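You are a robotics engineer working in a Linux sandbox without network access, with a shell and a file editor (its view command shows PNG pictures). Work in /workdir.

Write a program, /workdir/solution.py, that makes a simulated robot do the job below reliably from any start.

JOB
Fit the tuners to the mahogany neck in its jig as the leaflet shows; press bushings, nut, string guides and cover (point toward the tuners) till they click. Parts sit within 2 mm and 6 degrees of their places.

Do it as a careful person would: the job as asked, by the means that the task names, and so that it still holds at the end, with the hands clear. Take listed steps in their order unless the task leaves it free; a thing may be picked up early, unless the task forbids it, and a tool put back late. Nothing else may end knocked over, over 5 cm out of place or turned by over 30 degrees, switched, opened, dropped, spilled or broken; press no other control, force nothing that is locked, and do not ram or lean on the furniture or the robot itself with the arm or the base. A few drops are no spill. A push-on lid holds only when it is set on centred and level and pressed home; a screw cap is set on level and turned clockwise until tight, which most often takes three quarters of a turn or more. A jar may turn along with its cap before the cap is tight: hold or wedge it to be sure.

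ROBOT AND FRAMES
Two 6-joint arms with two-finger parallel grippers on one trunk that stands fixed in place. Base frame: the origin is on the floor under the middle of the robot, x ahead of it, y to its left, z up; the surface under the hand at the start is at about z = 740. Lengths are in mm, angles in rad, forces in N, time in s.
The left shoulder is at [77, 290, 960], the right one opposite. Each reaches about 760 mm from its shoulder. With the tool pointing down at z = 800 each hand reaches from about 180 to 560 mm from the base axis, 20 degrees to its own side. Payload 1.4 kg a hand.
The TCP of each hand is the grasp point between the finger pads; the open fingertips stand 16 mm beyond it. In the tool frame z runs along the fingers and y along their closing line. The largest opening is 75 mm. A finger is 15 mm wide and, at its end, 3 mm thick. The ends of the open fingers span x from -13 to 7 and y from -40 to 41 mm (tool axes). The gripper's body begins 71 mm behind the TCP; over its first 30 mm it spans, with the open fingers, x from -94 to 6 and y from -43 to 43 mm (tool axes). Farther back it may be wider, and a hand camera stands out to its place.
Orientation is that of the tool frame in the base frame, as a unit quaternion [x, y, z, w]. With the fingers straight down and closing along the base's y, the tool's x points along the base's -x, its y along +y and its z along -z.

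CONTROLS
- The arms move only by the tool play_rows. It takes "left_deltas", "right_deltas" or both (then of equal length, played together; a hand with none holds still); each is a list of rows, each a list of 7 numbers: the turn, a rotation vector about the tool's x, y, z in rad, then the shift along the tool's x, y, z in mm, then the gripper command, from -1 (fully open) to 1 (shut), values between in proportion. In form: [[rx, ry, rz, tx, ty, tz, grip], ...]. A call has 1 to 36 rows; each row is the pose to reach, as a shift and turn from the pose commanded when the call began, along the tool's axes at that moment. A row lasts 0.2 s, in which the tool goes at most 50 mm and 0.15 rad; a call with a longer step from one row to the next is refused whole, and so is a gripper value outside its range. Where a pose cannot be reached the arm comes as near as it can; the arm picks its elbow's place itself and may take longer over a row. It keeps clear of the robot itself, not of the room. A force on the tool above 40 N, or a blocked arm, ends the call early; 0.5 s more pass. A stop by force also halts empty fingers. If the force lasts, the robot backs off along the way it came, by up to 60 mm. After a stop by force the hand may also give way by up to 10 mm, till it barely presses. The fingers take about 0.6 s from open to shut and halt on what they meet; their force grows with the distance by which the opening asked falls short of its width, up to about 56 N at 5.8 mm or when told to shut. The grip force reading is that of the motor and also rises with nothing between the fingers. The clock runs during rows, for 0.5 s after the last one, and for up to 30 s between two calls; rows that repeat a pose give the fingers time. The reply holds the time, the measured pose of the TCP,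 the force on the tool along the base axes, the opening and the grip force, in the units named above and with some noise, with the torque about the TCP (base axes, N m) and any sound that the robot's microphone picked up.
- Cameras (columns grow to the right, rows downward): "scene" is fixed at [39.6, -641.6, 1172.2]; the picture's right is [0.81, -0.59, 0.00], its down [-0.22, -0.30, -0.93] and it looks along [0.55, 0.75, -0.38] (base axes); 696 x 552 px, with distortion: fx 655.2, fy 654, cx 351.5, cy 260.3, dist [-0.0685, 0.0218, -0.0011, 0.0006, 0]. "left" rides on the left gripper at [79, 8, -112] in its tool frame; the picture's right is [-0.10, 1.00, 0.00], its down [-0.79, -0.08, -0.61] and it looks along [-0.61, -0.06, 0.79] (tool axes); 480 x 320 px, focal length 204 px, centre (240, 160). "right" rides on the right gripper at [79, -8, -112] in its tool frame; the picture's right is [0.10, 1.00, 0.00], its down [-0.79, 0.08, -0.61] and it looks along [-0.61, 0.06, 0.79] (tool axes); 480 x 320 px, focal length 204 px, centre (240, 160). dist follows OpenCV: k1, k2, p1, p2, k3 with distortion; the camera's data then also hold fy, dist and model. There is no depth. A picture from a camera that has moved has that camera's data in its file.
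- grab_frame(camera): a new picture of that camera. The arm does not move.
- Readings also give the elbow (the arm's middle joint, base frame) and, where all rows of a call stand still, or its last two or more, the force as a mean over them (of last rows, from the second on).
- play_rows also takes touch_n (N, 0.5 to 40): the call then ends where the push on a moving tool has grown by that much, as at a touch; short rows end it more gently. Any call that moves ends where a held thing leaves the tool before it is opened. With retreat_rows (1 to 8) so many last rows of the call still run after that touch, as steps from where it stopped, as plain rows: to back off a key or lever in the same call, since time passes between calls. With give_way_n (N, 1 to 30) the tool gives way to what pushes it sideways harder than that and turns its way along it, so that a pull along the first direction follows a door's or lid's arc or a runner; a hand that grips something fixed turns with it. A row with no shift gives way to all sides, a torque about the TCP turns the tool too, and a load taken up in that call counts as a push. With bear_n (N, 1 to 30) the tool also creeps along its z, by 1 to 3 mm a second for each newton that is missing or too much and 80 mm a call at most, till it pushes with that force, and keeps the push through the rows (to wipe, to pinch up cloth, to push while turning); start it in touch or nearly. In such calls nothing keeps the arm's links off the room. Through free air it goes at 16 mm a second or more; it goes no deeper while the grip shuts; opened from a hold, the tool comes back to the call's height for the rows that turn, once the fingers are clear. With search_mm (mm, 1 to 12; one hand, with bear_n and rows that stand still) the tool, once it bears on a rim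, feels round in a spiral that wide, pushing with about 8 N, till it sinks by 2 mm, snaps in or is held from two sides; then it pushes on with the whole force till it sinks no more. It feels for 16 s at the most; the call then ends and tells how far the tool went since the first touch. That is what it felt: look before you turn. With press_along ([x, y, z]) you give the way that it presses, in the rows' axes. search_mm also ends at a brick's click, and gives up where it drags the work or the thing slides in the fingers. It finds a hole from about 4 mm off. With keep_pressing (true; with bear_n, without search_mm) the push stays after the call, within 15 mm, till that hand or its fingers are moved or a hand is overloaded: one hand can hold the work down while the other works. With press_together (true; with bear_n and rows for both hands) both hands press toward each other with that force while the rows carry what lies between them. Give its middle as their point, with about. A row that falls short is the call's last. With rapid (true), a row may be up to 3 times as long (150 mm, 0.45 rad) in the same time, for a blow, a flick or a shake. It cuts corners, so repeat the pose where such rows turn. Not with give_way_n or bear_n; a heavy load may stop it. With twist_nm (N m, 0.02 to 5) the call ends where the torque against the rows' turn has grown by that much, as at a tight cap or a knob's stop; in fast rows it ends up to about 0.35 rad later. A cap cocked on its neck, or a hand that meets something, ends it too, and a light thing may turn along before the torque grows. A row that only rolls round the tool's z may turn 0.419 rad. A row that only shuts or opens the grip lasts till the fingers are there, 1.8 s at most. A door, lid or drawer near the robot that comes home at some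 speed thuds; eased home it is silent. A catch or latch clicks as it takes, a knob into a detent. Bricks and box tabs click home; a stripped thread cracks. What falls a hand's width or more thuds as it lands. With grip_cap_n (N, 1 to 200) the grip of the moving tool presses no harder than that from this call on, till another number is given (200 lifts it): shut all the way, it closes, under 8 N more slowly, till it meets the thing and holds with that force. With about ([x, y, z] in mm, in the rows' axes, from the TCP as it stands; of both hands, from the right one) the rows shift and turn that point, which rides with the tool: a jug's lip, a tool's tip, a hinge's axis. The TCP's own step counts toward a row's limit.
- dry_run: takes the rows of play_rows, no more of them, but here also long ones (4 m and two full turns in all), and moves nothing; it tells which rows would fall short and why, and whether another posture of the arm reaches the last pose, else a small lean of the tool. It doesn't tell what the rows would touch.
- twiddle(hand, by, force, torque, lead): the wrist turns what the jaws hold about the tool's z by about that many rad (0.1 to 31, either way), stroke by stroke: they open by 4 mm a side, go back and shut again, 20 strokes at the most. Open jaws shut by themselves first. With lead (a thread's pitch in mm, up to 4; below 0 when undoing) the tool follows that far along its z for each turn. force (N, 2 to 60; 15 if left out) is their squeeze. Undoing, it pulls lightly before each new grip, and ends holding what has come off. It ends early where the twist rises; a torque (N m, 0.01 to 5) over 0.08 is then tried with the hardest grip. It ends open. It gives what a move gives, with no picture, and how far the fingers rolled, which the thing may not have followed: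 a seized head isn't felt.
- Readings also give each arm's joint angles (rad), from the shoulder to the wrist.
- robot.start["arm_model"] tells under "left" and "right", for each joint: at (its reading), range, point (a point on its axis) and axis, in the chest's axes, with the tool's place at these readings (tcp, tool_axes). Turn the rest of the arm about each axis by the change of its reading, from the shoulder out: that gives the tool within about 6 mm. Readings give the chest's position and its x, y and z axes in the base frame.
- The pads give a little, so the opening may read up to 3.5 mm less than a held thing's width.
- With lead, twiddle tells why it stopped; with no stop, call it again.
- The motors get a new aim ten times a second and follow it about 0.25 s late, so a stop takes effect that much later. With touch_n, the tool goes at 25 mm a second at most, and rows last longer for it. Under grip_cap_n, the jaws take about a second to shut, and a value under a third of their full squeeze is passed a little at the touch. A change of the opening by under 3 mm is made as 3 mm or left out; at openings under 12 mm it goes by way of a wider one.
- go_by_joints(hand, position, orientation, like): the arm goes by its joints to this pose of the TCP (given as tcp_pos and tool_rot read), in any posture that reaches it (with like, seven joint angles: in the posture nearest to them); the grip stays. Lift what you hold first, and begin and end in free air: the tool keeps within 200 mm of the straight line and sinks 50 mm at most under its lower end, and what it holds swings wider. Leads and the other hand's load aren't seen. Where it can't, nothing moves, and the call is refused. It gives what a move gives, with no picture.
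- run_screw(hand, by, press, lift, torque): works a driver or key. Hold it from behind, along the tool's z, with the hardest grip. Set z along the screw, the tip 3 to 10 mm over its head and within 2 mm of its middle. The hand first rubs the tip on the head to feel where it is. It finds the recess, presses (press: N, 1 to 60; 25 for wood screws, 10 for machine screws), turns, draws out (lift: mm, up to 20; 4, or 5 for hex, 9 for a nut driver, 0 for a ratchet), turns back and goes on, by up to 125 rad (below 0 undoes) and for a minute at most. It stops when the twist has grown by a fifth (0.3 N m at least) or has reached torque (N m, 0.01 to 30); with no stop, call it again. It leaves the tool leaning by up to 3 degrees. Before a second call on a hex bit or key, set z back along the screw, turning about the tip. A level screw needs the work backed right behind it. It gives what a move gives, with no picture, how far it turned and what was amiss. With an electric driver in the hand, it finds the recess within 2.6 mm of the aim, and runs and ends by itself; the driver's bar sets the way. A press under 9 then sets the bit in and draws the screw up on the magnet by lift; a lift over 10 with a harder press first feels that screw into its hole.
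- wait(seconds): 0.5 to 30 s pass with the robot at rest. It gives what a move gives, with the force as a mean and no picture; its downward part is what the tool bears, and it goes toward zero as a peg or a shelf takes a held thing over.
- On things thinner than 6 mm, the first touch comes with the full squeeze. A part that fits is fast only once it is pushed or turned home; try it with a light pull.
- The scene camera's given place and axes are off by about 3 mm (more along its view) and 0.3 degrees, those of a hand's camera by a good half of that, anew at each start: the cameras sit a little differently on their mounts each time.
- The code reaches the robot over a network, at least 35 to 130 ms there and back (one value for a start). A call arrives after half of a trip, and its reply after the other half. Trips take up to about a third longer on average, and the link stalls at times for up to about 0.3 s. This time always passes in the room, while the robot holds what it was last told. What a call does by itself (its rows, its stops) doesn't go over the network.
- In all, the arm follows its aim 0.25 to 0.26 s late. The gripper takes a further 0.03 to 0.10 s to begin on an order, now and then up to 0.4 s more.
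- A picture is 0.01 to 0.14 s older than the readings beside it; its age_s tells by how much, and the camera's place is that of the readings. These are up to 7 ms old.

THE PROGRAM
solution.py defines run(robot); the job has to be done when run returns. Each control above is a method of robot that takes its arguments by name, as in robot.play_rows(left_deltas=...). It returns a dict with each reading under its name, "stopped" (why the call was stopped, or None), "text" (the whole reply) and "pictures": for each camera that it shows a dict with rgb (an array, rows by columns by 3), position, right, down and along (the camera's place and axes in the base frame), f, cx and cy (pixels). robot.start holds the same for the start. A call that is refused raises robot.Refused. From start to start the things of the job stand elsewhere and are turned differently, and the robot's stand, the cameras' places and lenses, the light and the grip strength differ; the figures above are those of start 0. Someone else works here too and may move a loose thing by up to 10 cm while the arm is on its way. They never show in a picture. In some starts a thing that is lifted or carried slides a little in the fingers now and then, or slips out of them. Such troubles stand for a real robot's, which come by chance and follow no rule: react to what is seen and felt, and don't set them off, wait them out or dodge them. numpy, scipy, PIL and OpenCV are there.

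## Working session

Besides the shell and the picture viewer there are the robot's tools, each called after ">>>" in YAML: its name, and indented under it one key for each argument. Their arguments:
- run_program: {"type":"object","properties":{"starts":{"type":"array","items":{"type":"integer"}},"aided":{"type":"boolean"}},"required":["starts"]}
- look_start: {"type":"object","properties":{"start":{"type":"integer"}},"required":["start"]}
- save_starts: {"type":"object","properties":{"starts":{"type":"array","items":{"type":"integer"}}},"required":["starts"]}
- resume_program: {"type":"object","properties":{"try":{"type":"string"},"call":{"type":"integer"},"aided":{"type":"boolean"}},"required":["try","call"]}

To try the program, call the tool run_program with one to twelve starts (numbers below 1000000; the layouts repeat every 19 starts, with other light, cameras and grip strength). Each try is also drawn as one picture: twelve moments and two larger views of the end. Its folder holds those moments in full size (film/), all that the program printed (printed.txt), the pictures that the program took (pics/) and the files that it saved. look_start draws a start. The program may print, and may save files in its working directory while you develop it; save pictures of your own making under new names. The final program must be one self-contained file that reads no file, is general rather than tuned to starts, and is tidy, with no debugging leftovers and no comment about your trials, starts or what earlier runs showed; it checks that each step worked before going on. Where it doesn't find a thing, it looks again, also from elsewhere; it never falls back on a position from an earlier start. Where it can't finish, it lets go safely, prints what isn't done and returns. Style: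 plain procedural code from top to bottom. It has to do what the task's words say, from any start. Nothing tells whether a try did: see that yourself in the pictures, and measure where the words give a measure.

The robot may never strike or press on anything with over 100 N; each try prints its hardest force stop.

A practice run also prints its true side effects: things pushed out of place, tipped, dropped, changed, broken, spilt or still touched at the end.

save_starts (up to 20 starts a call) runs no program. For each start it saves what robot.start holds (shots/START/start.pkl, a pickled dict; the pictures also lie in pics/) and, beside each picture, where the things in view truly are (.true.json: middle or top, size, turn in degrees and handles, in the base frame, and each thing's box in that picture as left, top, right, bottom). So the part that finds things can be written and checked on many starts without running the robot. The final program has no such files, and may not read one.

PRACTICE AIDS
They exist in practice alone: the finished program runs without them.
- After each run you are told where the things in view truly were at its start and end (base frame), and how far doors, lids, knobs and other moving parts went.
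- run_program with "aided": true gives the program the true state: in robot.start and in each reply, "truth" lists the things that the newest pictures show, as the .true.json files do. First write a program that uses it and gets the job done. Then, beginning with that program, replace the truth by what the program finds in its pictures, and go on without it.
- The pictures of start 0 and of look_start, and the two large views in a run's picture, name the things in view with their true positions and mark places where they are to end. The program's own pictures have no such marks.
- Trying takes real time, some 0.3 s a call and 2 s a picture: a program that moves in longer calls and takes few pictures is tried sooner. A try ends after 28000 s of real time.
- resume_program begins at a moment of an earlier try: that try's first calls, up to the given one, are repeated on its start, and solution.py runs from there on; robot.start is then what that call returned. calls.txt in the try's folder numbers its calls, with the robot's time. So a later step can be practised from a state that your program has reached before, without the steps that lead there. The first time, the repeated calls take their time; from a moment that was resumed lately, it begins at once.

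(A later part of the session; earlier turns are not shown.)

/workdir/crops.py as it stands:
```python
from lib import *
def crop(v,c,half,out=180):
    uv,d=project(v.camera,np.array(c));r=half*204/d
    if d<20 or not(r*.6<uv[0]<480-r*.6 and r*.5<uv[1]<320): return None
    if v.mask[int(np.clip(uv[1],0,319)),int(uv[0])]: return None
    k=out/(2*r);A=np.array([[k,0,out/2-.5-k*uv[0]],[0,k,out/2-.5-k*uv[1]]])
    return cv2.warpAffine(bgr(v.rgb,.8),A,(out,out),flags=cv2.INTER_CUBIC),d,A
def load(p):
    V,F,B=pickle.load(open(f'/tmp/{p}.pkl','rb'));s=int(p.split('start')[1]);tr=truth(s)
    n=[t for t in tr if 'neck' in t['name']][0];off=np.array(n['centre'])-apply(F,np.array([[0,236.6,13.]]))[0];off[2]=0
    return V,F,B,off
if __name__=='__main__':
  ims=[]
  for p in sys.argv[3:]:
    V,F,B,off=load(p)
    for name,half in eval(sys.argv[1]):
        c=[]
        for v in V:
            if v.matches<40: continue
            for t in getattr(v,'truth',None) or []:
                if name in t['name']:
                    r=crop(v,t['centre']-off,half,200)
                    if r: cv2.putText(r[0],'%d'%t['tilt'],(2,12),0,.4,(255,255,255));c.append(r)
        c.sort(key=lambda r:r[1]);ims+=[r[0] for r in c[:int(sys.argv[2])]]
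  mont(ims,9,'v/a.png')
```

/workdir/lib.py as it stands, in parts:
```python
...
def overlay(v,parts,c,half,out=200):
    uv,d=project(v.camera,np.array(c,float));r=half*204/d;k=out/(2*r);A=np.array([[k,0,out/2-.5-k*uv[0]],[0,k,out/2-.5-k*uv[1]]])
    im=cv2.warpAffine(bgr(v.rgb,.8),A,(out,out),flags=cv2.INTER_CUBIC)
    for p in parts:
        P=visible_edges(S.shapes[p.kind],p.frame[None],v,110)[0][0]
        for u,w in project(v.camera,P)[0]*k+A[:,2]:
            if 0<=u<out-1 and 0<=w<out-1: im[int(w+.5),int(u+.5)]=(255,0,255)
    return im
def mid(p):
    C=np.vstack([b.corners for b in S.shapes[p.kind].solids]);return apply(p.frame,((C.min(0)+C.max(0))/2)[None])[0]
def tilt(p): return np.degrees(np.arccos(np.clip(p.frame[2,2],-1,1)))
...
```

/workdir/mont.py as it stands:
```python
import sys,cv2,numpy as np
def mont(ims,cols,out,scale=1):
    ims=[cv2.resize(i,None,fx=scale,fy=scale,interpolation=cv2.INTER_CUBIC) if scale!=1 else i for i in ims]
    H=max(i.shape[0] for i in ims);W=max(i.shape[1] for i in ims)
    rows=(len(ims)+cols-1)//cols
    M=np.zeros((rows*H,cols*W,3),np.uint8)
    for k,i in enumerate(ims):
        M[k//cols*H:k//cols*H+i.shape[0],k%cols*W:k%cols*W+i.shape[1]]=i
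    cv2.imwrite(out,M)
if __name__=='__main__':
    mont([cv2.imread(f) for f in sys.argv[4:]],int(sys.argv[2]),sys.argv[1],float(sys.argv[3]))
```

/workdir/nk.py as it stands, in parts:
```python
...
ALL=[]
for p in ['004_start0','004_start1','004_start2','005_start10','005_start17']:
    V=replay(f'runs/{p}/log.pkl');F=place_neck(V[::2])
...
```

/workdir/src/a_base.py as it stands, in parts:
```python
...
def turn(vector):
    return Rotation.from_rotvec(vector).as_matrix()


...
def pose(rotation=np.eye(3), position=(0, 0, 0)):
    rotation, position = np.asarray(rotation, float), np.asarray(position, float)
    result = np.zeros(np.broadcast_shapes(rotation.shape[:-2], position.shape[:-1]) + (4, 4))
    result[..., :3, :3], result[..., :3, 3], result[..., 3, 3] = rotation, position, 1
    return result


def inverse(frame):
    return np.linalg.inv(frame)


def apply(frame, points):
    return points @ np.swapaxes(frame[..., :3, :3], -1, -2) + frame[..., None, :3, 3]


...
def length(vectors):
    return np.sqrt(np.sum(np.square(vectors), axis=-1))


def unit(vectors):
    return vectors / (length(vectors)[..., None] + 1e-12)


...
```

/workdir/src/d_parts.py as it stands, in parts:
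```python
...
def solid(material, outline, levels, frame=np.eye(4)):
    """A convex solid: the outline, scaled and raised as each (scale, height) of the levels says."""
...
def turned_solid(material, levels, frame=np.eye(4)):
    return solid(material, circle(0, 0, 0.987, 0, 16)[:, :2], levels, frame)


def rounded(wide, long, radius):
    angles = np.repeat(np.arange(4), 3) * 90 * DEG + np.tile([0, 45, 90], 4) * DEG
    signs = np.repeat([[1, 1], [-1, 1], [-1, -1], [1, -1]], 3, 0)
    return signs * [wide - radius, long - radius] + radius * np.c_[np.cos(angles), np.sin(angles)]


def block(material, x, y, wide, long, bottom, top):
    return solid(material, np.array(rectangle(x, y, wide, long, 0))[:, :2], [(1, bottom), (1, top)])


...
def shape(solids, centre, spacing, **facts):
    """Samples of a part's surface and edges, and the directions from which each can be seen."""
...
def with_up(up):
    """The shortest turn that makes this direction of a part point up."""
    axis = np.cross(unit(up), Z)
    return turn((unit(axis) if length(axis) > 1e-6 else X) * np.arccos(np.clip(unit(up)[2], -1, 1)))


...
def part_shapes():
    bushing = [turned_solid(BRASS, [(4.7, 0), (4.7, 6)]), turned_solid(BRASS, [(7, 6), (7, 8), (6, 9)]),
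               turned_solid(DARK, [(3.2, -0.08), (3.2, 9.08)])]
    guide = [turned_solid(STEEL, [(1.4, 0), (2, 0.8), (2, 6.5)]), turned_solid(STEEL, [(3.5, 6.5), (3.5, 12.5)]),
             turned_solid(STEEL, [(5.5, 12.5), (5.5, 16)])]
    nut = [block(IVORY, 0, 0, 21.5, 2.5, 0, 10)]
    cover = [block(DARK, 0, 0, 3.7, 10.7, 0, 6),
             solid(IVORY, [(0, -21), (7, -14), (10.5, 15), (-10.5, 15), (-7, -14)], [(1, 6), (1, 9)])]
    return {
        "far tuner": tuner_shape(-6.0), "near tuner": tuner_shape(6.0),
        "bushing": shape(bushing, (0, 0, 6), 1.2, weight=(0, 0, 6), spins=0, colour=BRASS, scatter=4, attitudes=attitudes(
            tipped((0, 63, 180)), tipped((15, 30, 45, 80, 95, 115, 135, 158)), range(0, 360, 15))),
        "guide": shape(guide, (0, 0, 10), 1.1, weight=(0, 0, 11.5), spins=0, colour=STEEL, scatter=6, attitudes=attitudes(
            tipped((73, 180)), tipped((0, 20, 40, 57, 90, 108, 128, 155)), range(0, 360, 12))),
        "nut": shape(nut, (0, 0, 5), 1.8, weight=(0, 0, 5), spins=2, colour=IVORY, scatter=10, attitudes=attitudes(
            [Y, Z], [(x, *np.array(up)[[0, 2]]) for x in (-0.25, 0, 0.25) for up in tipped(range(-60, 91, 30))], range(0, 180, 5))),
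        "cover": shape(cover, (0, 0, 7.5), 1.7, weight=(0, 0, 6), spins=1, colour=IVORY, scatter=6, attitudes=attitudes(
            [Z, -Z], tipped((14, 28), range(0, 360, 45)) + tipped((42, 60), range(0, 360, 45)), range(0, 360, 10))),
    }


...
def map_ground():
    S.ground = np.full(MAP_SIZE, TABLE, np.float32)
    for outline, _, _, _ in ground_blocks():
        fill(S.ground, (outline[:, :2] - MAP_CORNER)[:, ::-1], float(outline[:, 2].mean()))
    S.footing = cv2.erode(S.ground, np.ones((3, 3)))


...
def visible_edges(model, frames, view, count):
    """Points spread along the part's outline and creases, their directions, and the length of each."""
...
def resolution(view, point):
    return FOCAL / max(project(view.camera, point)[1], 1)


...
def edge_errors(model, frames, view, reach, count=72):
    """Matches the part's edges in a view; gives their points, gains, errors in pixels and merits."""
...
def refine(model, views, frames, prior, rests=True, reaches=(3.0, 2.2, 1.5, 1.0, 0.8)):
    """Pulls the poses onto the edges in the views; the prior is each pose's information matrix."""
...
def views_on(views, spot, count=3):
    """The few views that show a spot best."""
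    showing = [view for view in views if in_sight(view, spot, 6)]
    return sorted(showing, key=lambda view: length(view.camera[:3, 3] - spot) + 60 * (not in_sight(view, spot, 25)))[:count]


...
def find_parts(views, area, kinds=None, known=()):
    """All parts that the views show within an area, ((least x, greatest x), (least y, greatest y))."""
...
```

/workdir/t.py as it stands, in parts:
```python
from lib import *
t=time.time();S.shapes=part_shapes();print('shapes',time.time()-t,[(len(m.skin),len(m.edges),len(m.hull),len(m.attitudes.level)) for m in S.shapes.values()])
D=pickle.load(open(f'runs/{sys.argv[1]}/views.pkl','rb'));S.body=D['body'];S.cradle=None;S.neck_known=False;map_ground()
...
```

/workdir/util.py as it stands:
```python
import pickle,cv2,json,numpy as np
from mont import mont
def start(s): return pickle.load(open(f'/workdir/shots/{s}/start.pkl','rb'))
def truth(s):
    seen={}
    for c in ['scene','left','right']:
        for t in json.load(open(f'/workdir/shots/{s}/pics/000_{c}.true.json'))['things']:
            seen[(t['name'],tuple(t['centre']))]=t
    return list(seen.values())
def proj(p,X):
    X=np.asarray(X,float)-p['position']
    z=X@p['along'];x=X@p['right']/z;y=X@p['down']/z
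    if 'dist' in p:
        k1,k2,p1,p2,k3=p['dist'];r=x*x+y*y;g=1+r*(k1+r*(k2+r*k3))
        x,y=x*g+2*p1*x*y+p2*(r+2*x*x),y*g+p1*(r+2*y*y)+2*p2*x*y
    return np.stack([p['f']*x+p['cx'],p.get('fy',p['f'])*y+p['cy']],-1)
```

View /workdir/v/a.png

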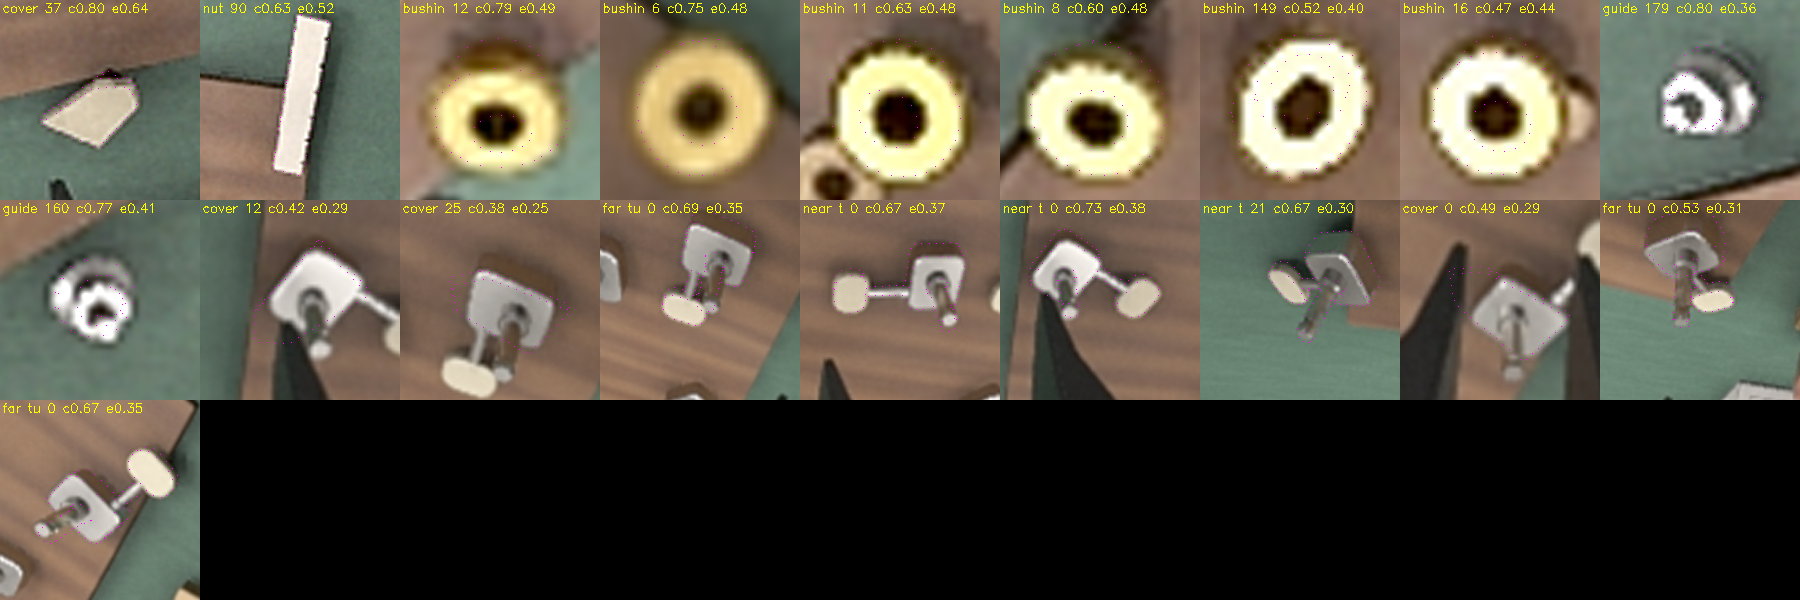

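View /workdir/v/b.png

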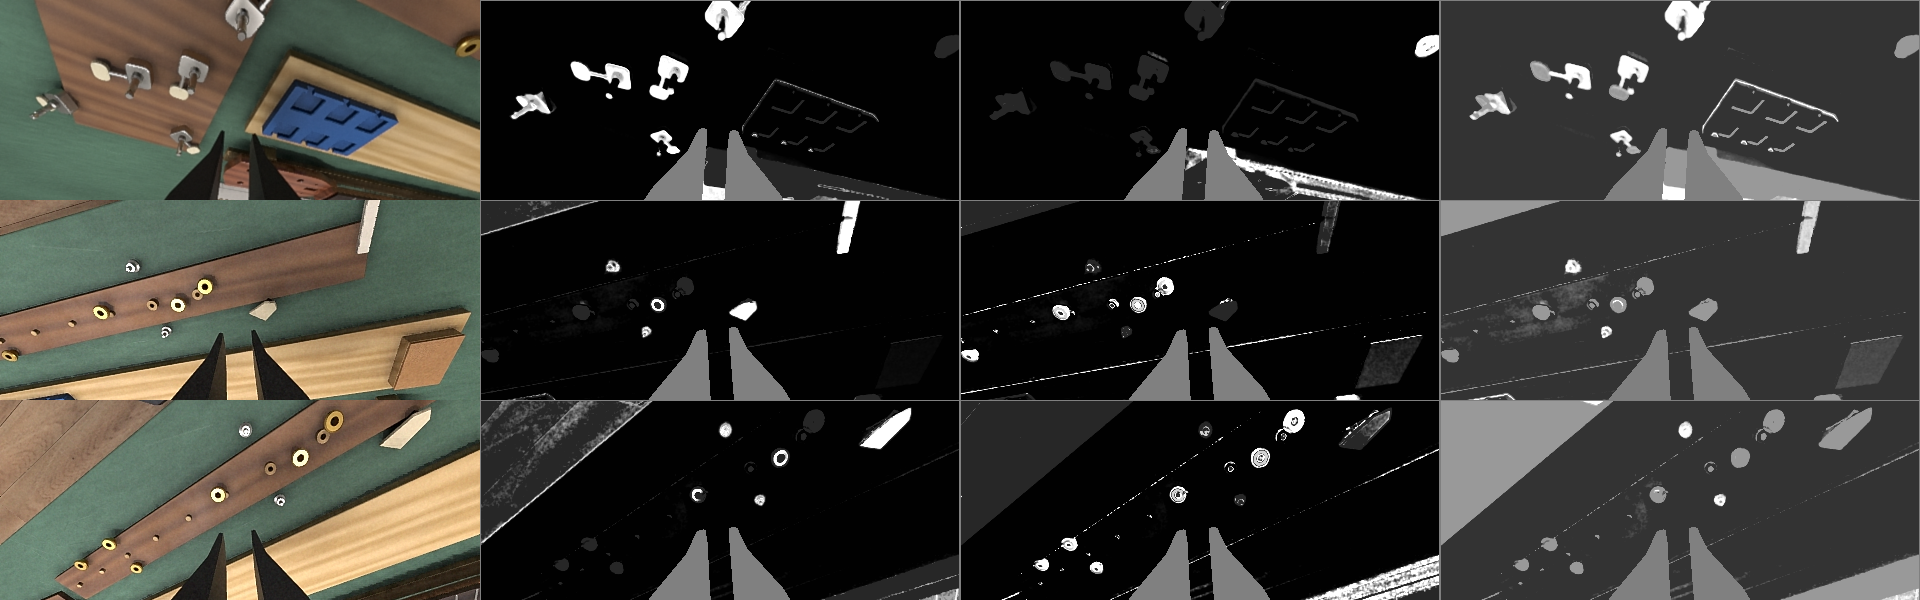

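```bash
cd /workdir; cat > dims.py <<'E'
import lib
from lib import *
from crops import load
S.shapes=part_shapes();S.cradle=None;S.neck_known=False
def build(kind,p):
    if kind=='bushing': return [turned_solid(BRASS,[(p['rb'],0),(p['rb'],p['z1'])]),turned_solid(BRASS,[(p['rf'],p['z1']),(p['rf'],p['z2']),(p['rt'],p['z3'])]),turned_solid(DARK,[(p['ri'],-.08),(p['ri'],p['z3']+.08)])]
    if kind=='guide': return [turned_solid(STEEL,[(p['rt'],0),(p['rp'],.8),(p['rp'],p['z1'])]),turned_solid(STEEL,[(p['rw'],p['z1']),(p['rw'],p['z2'])]),turned_solid(STEEL,[(p['rh'],p['z2']),(p['rh'],p['z3'])])]
    if kind=='nut': return [block(IVORY,0,0,p['l'],p['w'],0,p['h'])]
    if kind=='cover': return [block(DARK,0,p['py'],p['pw'],p['pl'],0,p['z1']),solid(IVORY,[(0,p['y0']),(p['x1'],p['y1']),(p['x2'],15),(-p['x2'],15),(-p['x1'],p['y1'])],[(1,p['z1']),(1,p['z2'])])]
    o=p['o']*(1 if kind[0]=='n' else -1);sh=pose(turn(Y*np.pi/2),(0,o,p['zs']))
    return [solid(STEEL,rounded(p['w'],p['l'],p['r']),[(1,0),(1,p['h'])]),turned_solid(STEEL,[(p['rc'],p['h']),(p['rc'],p['zc'])]),turned_solid(STEEL,[(p['rp'],p['zc']),(p['rp'],p['zp'])]),turned_solid(STEEL,[(p['rs'],p['w']),(p['rs'],p['bx']-p['bw'])],sh),solid(IVORY,rounded(p['bw'],p['bl'],p['br']),[(1,p['b0']),(1,p['b1'])],pose(position=(p['bx'],o,0)))]
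PAR={'bushing':dict(rb=4.7,z1=6,rf=7,z2=8,rt=6,z3=9,ri=3.2),'guide':dict(rt=1.4,rp=2,z1=6.5,rw=3.5,z2=12.5,rh=5.5,z3=16),'nut':dict(l=21.5,w=2.5,h=10),'cover':dict(py=0,pw=3.7,pl=10.7,z1=6,z2=9,y0=-21,x1=7,y1=-14,x2=10.5),
 'tuner':dict(w=10,l=12,r=3,h=10,rc=4,zc=13,rp=3,zp=37,rs=2,zs=5,o=6,bx=33.5,bw=6.5,bl=9,br=4.4,b0=2.5,b1=7.5)}
try: inst=pickle.load(open('/tmp/inst.pkl','rb'))
except:
  inst=[]
  for p in ['005_start10','005_start17','004_start2','004_start1']:
    V,F,B,off=load(p);S.body=B;map_ground();V=[v for v in V if v.matches>60];seen={}
    for v in V:
        for t in getattr(v,'truth',None) or []:
            if any(t['name'].endswith(n) for n in ('tuner','bushing','nut','cover','guide')): seen.setdefault((t['name'],tuple(t['centre'])),t)
    for (n,c),t in seen.items():
        c=c-off;vs=[v for v in V if any(u['name']==n and length(u['centre']-off-c)<2 for u in getattr(v,'truth',None) or [])];vs=[v for v in views_on(vs,c,7) if length(v.camera[:3,3]-c)<190]
        if len(vs)<3: continue
        kinds=['far tuner','near tuner'] if n.endswith('tuner') else [n.split()[-1]]
        P=find_parts(vs,((c[0]-28,c[0]+28),(c[1]-28,c[1]+28)),kinds);P=[q for q in P if length(mid(q)-c)<6]
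        if not P: print('miss',p,n,c);continue
        q=max(P,key=lambda q:q.score);print(p[4:],n,q.kind,len(vs),'tilt',t['tilt'],round(tilt(q)),mid(q)-c,'%.2f %.2f'%(q.colour,q.edges))
        if abs(t['tilt']-tilt(q))<25: inst.append((q,vs,B,t['tilt']))
  pickle.dump(inst,open('/tmp/inst.pkl','wb'))
def fast_edges(solids,sp):
    edges=[]
    for body in solids:
        sides={}
        for face in body.faces:
            for a,b in zip(face,np.roll(face,-1,0)): sides.setdefault(tuple(sorted((tuple(np.round(a,7)),tuple(np.round(b,7))))),0)
    return np.vstack([b.corners for b in solids])
for fam,p in PAR.items():
  I=[i for i in inst if i[0].kind.endswith(fam)];names=list(p);p0=dict(p)
  for it,reach in enumerate((1.2,1,.8,.7)):
    H=np.eye(len(p))/1.**2;b=-np.array([p[n]-p0[n] for n in names]);M={}
    for kind in {i[0].kind for i in I}:
        old=S.shapes[kind];m=shape(build(kind,p),old.centre,old.patch**.5,**{k:getattr(old,k) for k in('weight','spins','colour','scatter','attitudes')});S.shapes[kind]=m
        C=np.vstack([s.corners for s in m.solids]);dC=[(np.vstack([s.corners for s in build(kind,{**p,n:p[n]+.01})])-C)/.01 for n in names];M[kind]=(C,np.array(dC))
    for q,vs,B,tt in I:
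        S.body=B;map_ground();m=S.shapes[q.kind];C,dC=M[q.kind];lev=tt in(0,180) or (fam=='nut' and tt==90)
        if lev: q.frame[:3,:3]=with_up(unit(np.round(q.frame[2,:3]))@q.frame[:3,:3].T)@q.frame[:3,:3]
        prior=np.diag([3e5,3e5,0,0,0,0.]) if lev else np.diag([8.,8,0,0,0,0]);q.frame=refine(m,vs,q.frame[None],prior[None],reaches=(reach,reach))[0]
        A=[];e=[];w=[]
        for v in vs:
            sz=resolution(v,q.frame[:3,3]);P,g,er,me,st=[x[0] for x in edge_errors(m,q.frame[None],v,max(1.5,reach*sz),150)];tn=visible_edges(m,q.frame[None],v,150)[1][0]@q.frame[:3,:3]
            L=apply(inverse(q.frame),P);d=C[None]-L[:,None];al=(d*tn[:,None]).sum(-1);on=length(d-al[...,None]*tn[:,None])<.02
            i0=np.where(on&(al<0),al,-99).argmax(1);i1=np.where(on&(al>0),al,99).argmin(1);r=np.arange(len(L));f=(-al[r,i0]/(al[r,i1]-al[r,i0]+1e-9))[:,None]
            dP=dC[:,i0]*(1-f)+dC[:,i1]*f;A.append(np.c_[(dP*(g@q.frame[:3,:3])).sum(-1).T,np.cross(P-q.frame[:3,3],g),g]);e.append(er);w.append(me*st*sz/6/(.25+er**2))
        A=np.vstack(A);e=np.concatenate(e);w=np.concatenate(w);N=A.T*w@A;bb=A.T@(w*e);k=len(p);N[k:,k:]+=prior+np.diag([1,1,1,0,0,5 if tt==0 else .3])
        Ni=inverse(N[k:,k:]);H+=N[:k,:k]-N[:k,k:]@Ni@N[k:,:k];b+=bb[:k]-N[:k,k:]@Ni@bb[k:]
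    d=np.linalg.solve(H,b)
    for n,x in zip(names,d): p[n]+=x
  print(fam,len(I),' '.join('%s=%.2f(%.2f)'%(n,p[n],s) for n,s in zip(names,np.sqrt(np.diag(inverse(H))))))
ims=[]
for fam in PAR:
  for q,vs,B,tt in sorted([i for i in inst if i[0].kind.endswith(fam)],key=lambda i:length(i[1][0].camera[:3,3]-i[0].frame[:3,3]))[:2]:
    ims+=[overlay(v,[q],mid(q),S.shapes[q.kind].radius*(.75 if fam=='tuner' else 1.3),300) for v in vs[:3]]
mont(ims,6,'v/a.png')
E
OMP_NUM_THREADS=1 python dims.py 2>&1 | cut -c1-330
```

```text
miss 005_start10 bass side tuner [ 105.17 -170.55  767.  ]
start10 treble side tuner near tuner 4 tilt 18 17 [0.87 0.15 0.62] 0.75 0.33
start10 treble side tuner near tuner 7 tilt 0 0 [1.11 0.83 0.86] 0.70 0.29
start10 treble side tuner near tuner 3 tilt 33 31 [ 2.73  3.24 -0.36] 0.60 0.26
start10 tuner bushing bushing 7 tilt 0 5 [-0.96  1.43  2.03] 0.78 0.47
start10 tuner bushing bushing 5 tilt 0 5 [-0.64  1.76  1.9 ] 0.44 0.37
start10 bone nut nut 6 tilt 90 90 [-0.15  0.3   0.59] 0.58 0.41
start10 truss rod cover cover 7 tilt 12 11 [-0.66  1.46  1.  ] 0.72 0.58
start10 string guide guide 7 tilt 73 73 [-0.63  0.33  0.19] 0.70 0.27
start10 bone nut nut 3 tilt 90 90 [0.55 2.39 0.5 ] 0.58 0.44
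start17 bass side tuner far tuner 6 tilt 0 0 [-0.1   1.02  0.92] 0.77 0.32
miss 005_start17 treble side tuner [-115.04 -299.05  753.  ]
start17 treble side tuner near tuner 4 tilt 0 0 [0.37 1.44 0.52] 0.96 0.38
start17 tuner bushing bushing 6 tilt 0 0 [ 0.99 -1.09  0.59] 0.38 0.32
start17 tuner bushing bushing 7 tilt 0 0 [2.01 0.01 0.57] 0.68 0.24
start17 bone nut nut 6 tilt 80 78 [1.24 0.48 0.81] 0.71 0.49
start17 truss rod cover cover 7 tilt 0 1 [ 1.21  0.87 -0.42] 0.66 0.46
start17 string guide guide 5 tilt 180 180 [ 1.29 -1.1   0.09] 0.90 0.30
start1 bass side tuner far tuner 3 tilt 0 0 [0.35 0.51 0.91] 0.74 0.33
bushing 4 rb=4.54(0.09) z1=5.90(0.15) rf=7.04(0.08) z2=7.76(0.35) rt=6.51(0.06) z3=8.96(0.12) ri=2.96(0.07)
guide 2 rt=1.27(0.44) rp=1.82(0.10) z1=6.40(0.37) rw=3.51(0.07) z2=12.51(0.36) rh=5.76(0.06) z3=15.77(0.39)
nut 3 l=21.50(0.05) w=2.44(0.04) h=9.59(0.05)
cover 2 py=0.16(0.20) pw=3.69(0.21) pl=10.64(0.27) z1=6.14(0.25) z2=8.92(0.25) y0=-21.13(0.14) x1=7.11(0.05) y1=-13.87(0.17) x2=10.63(0.04)
tuner 6 w=9.76(0.04) l=11.78(0.05) r=3.50(0.16) h=10.13(0.13) rc=4.12(0.10) zc=13.41(0.25) rp=2.90(0.05) zp=36.35(0.22) rs=1.55(0.04) zs=5.41(0.15) o=5.88(0.12) bx=33.24(0.06) bw=6.95(0.05) bl=8.95(0.07) br=4.66(0.18) b0=3.73(0.17) b1=7.29(0.14)
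```

View /workdir/v/a.png

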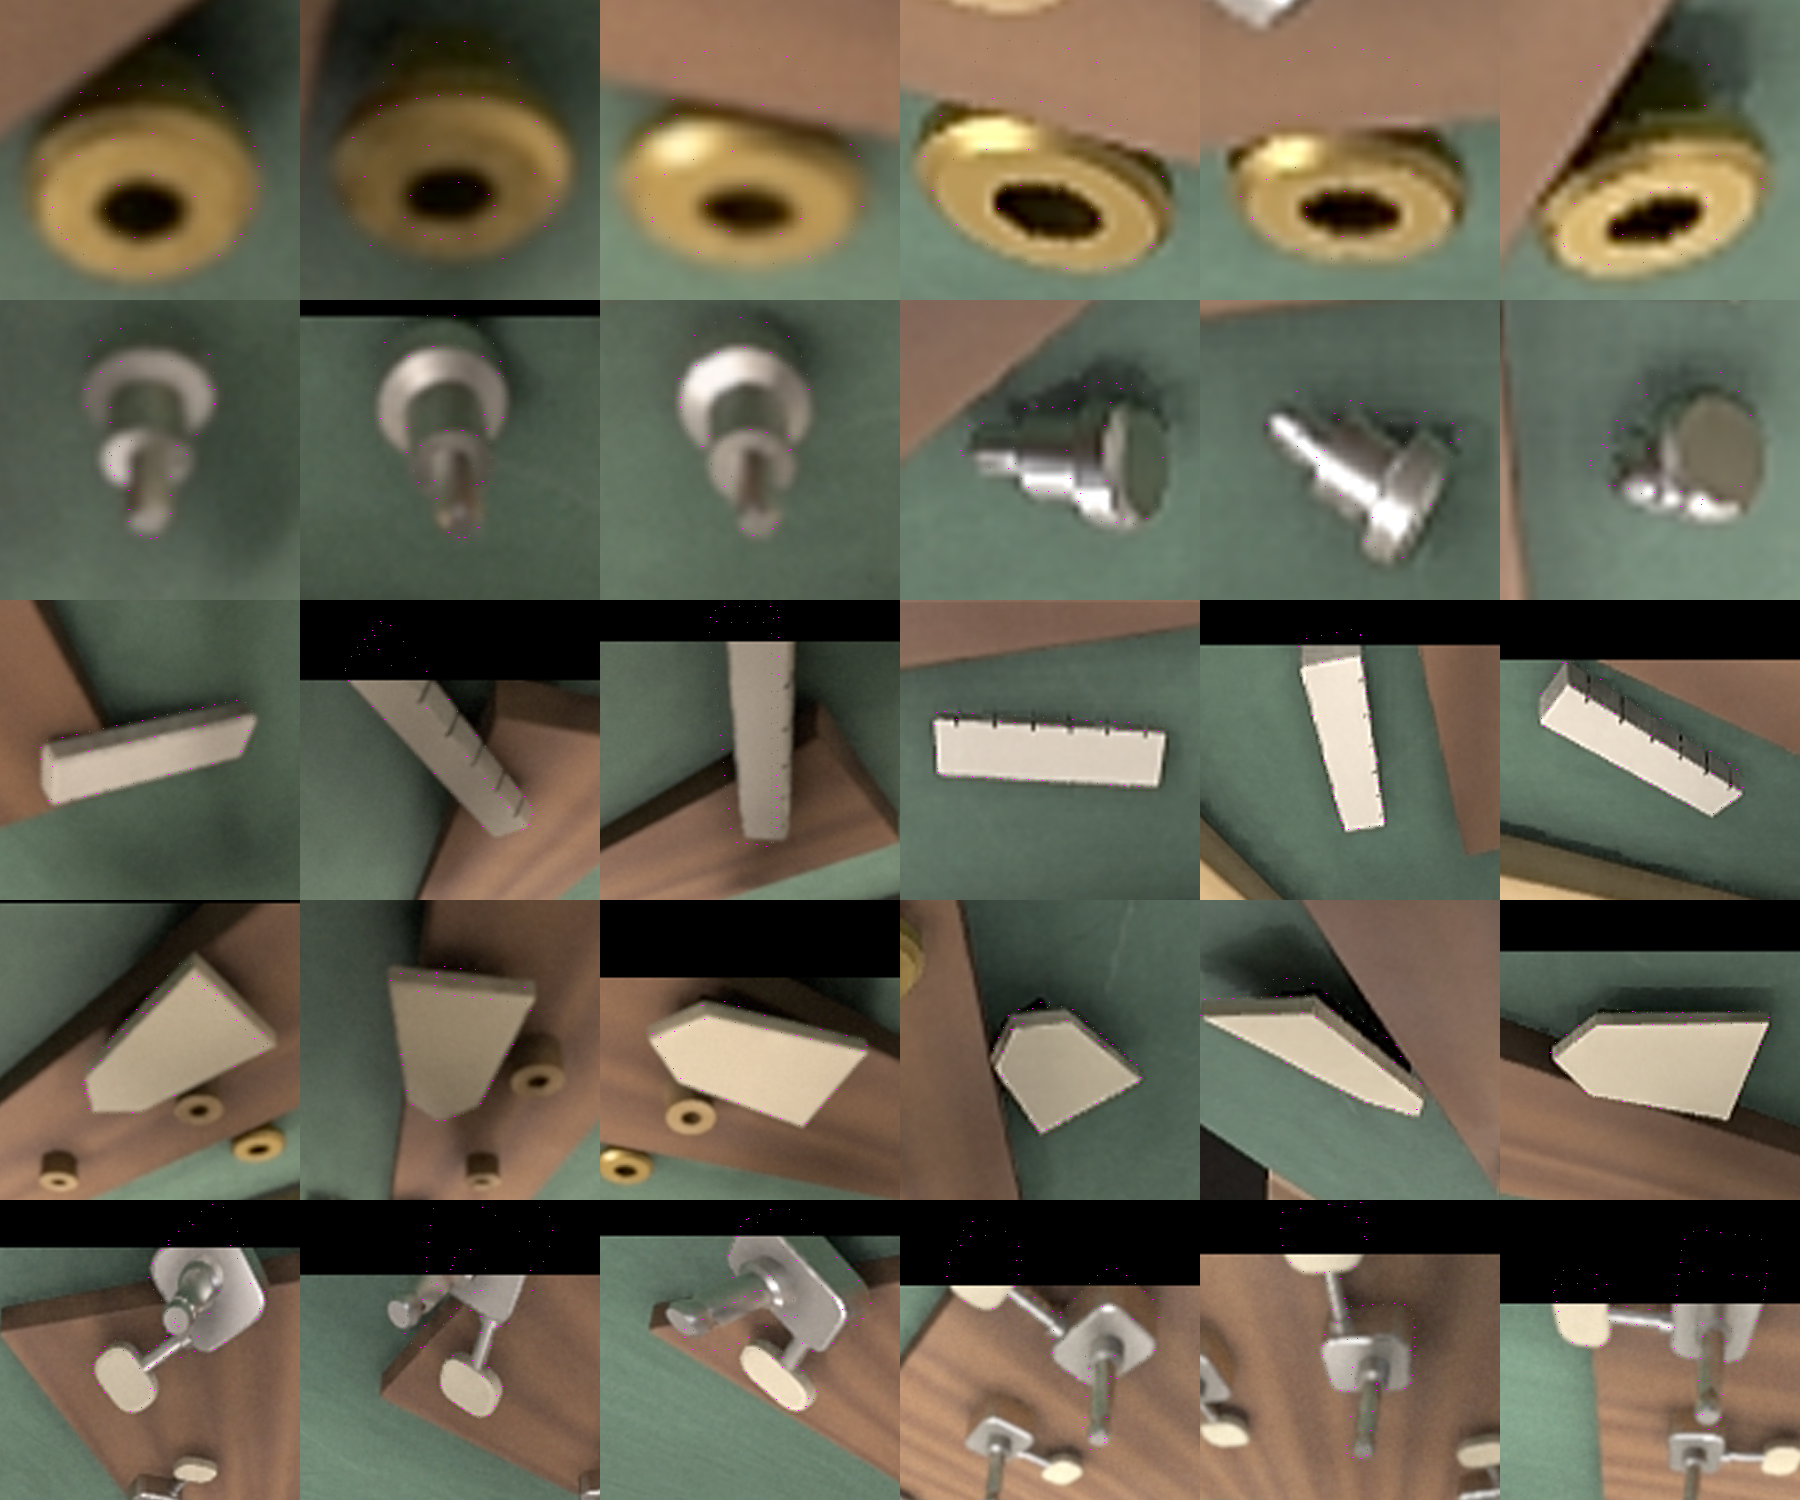

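```bash
cd /workdir; ls; wc -l src/*.py *.py
```

```text
__pycache__
ba0.py
ba1.py
ba2.pkl
ba2.py
ba3.pkl
ba3.py
crops.py
dev.py
dims.py
fing.py
km.pkl
km.py
km2.py
lib.py
mont.py
nk.py
pics
plot.py
rec.py
runs
shots
solution.py
src
start0
t.py
util.py
v
   204 src/a_base.py
   118 src/b_views.py
   188 src/c_bench.py
   438 src/d_parts.py
   164 src/e_motion.py
    49 src/f_survey.py
    45 ba0.py
    77 ba1.py
    64 ba2.py
    50 ba3.py
    25 crops.py
    60 dev.py
    64 dims.py
    47 fing.py
    24 km.py
    42 km2.py
    65 lib.py
    11 mont.py
    45 nk.py
    11 plot.py
    13 rec.py
    17 solution.py
    11 t.py
    16 util.py
  1848 total
```

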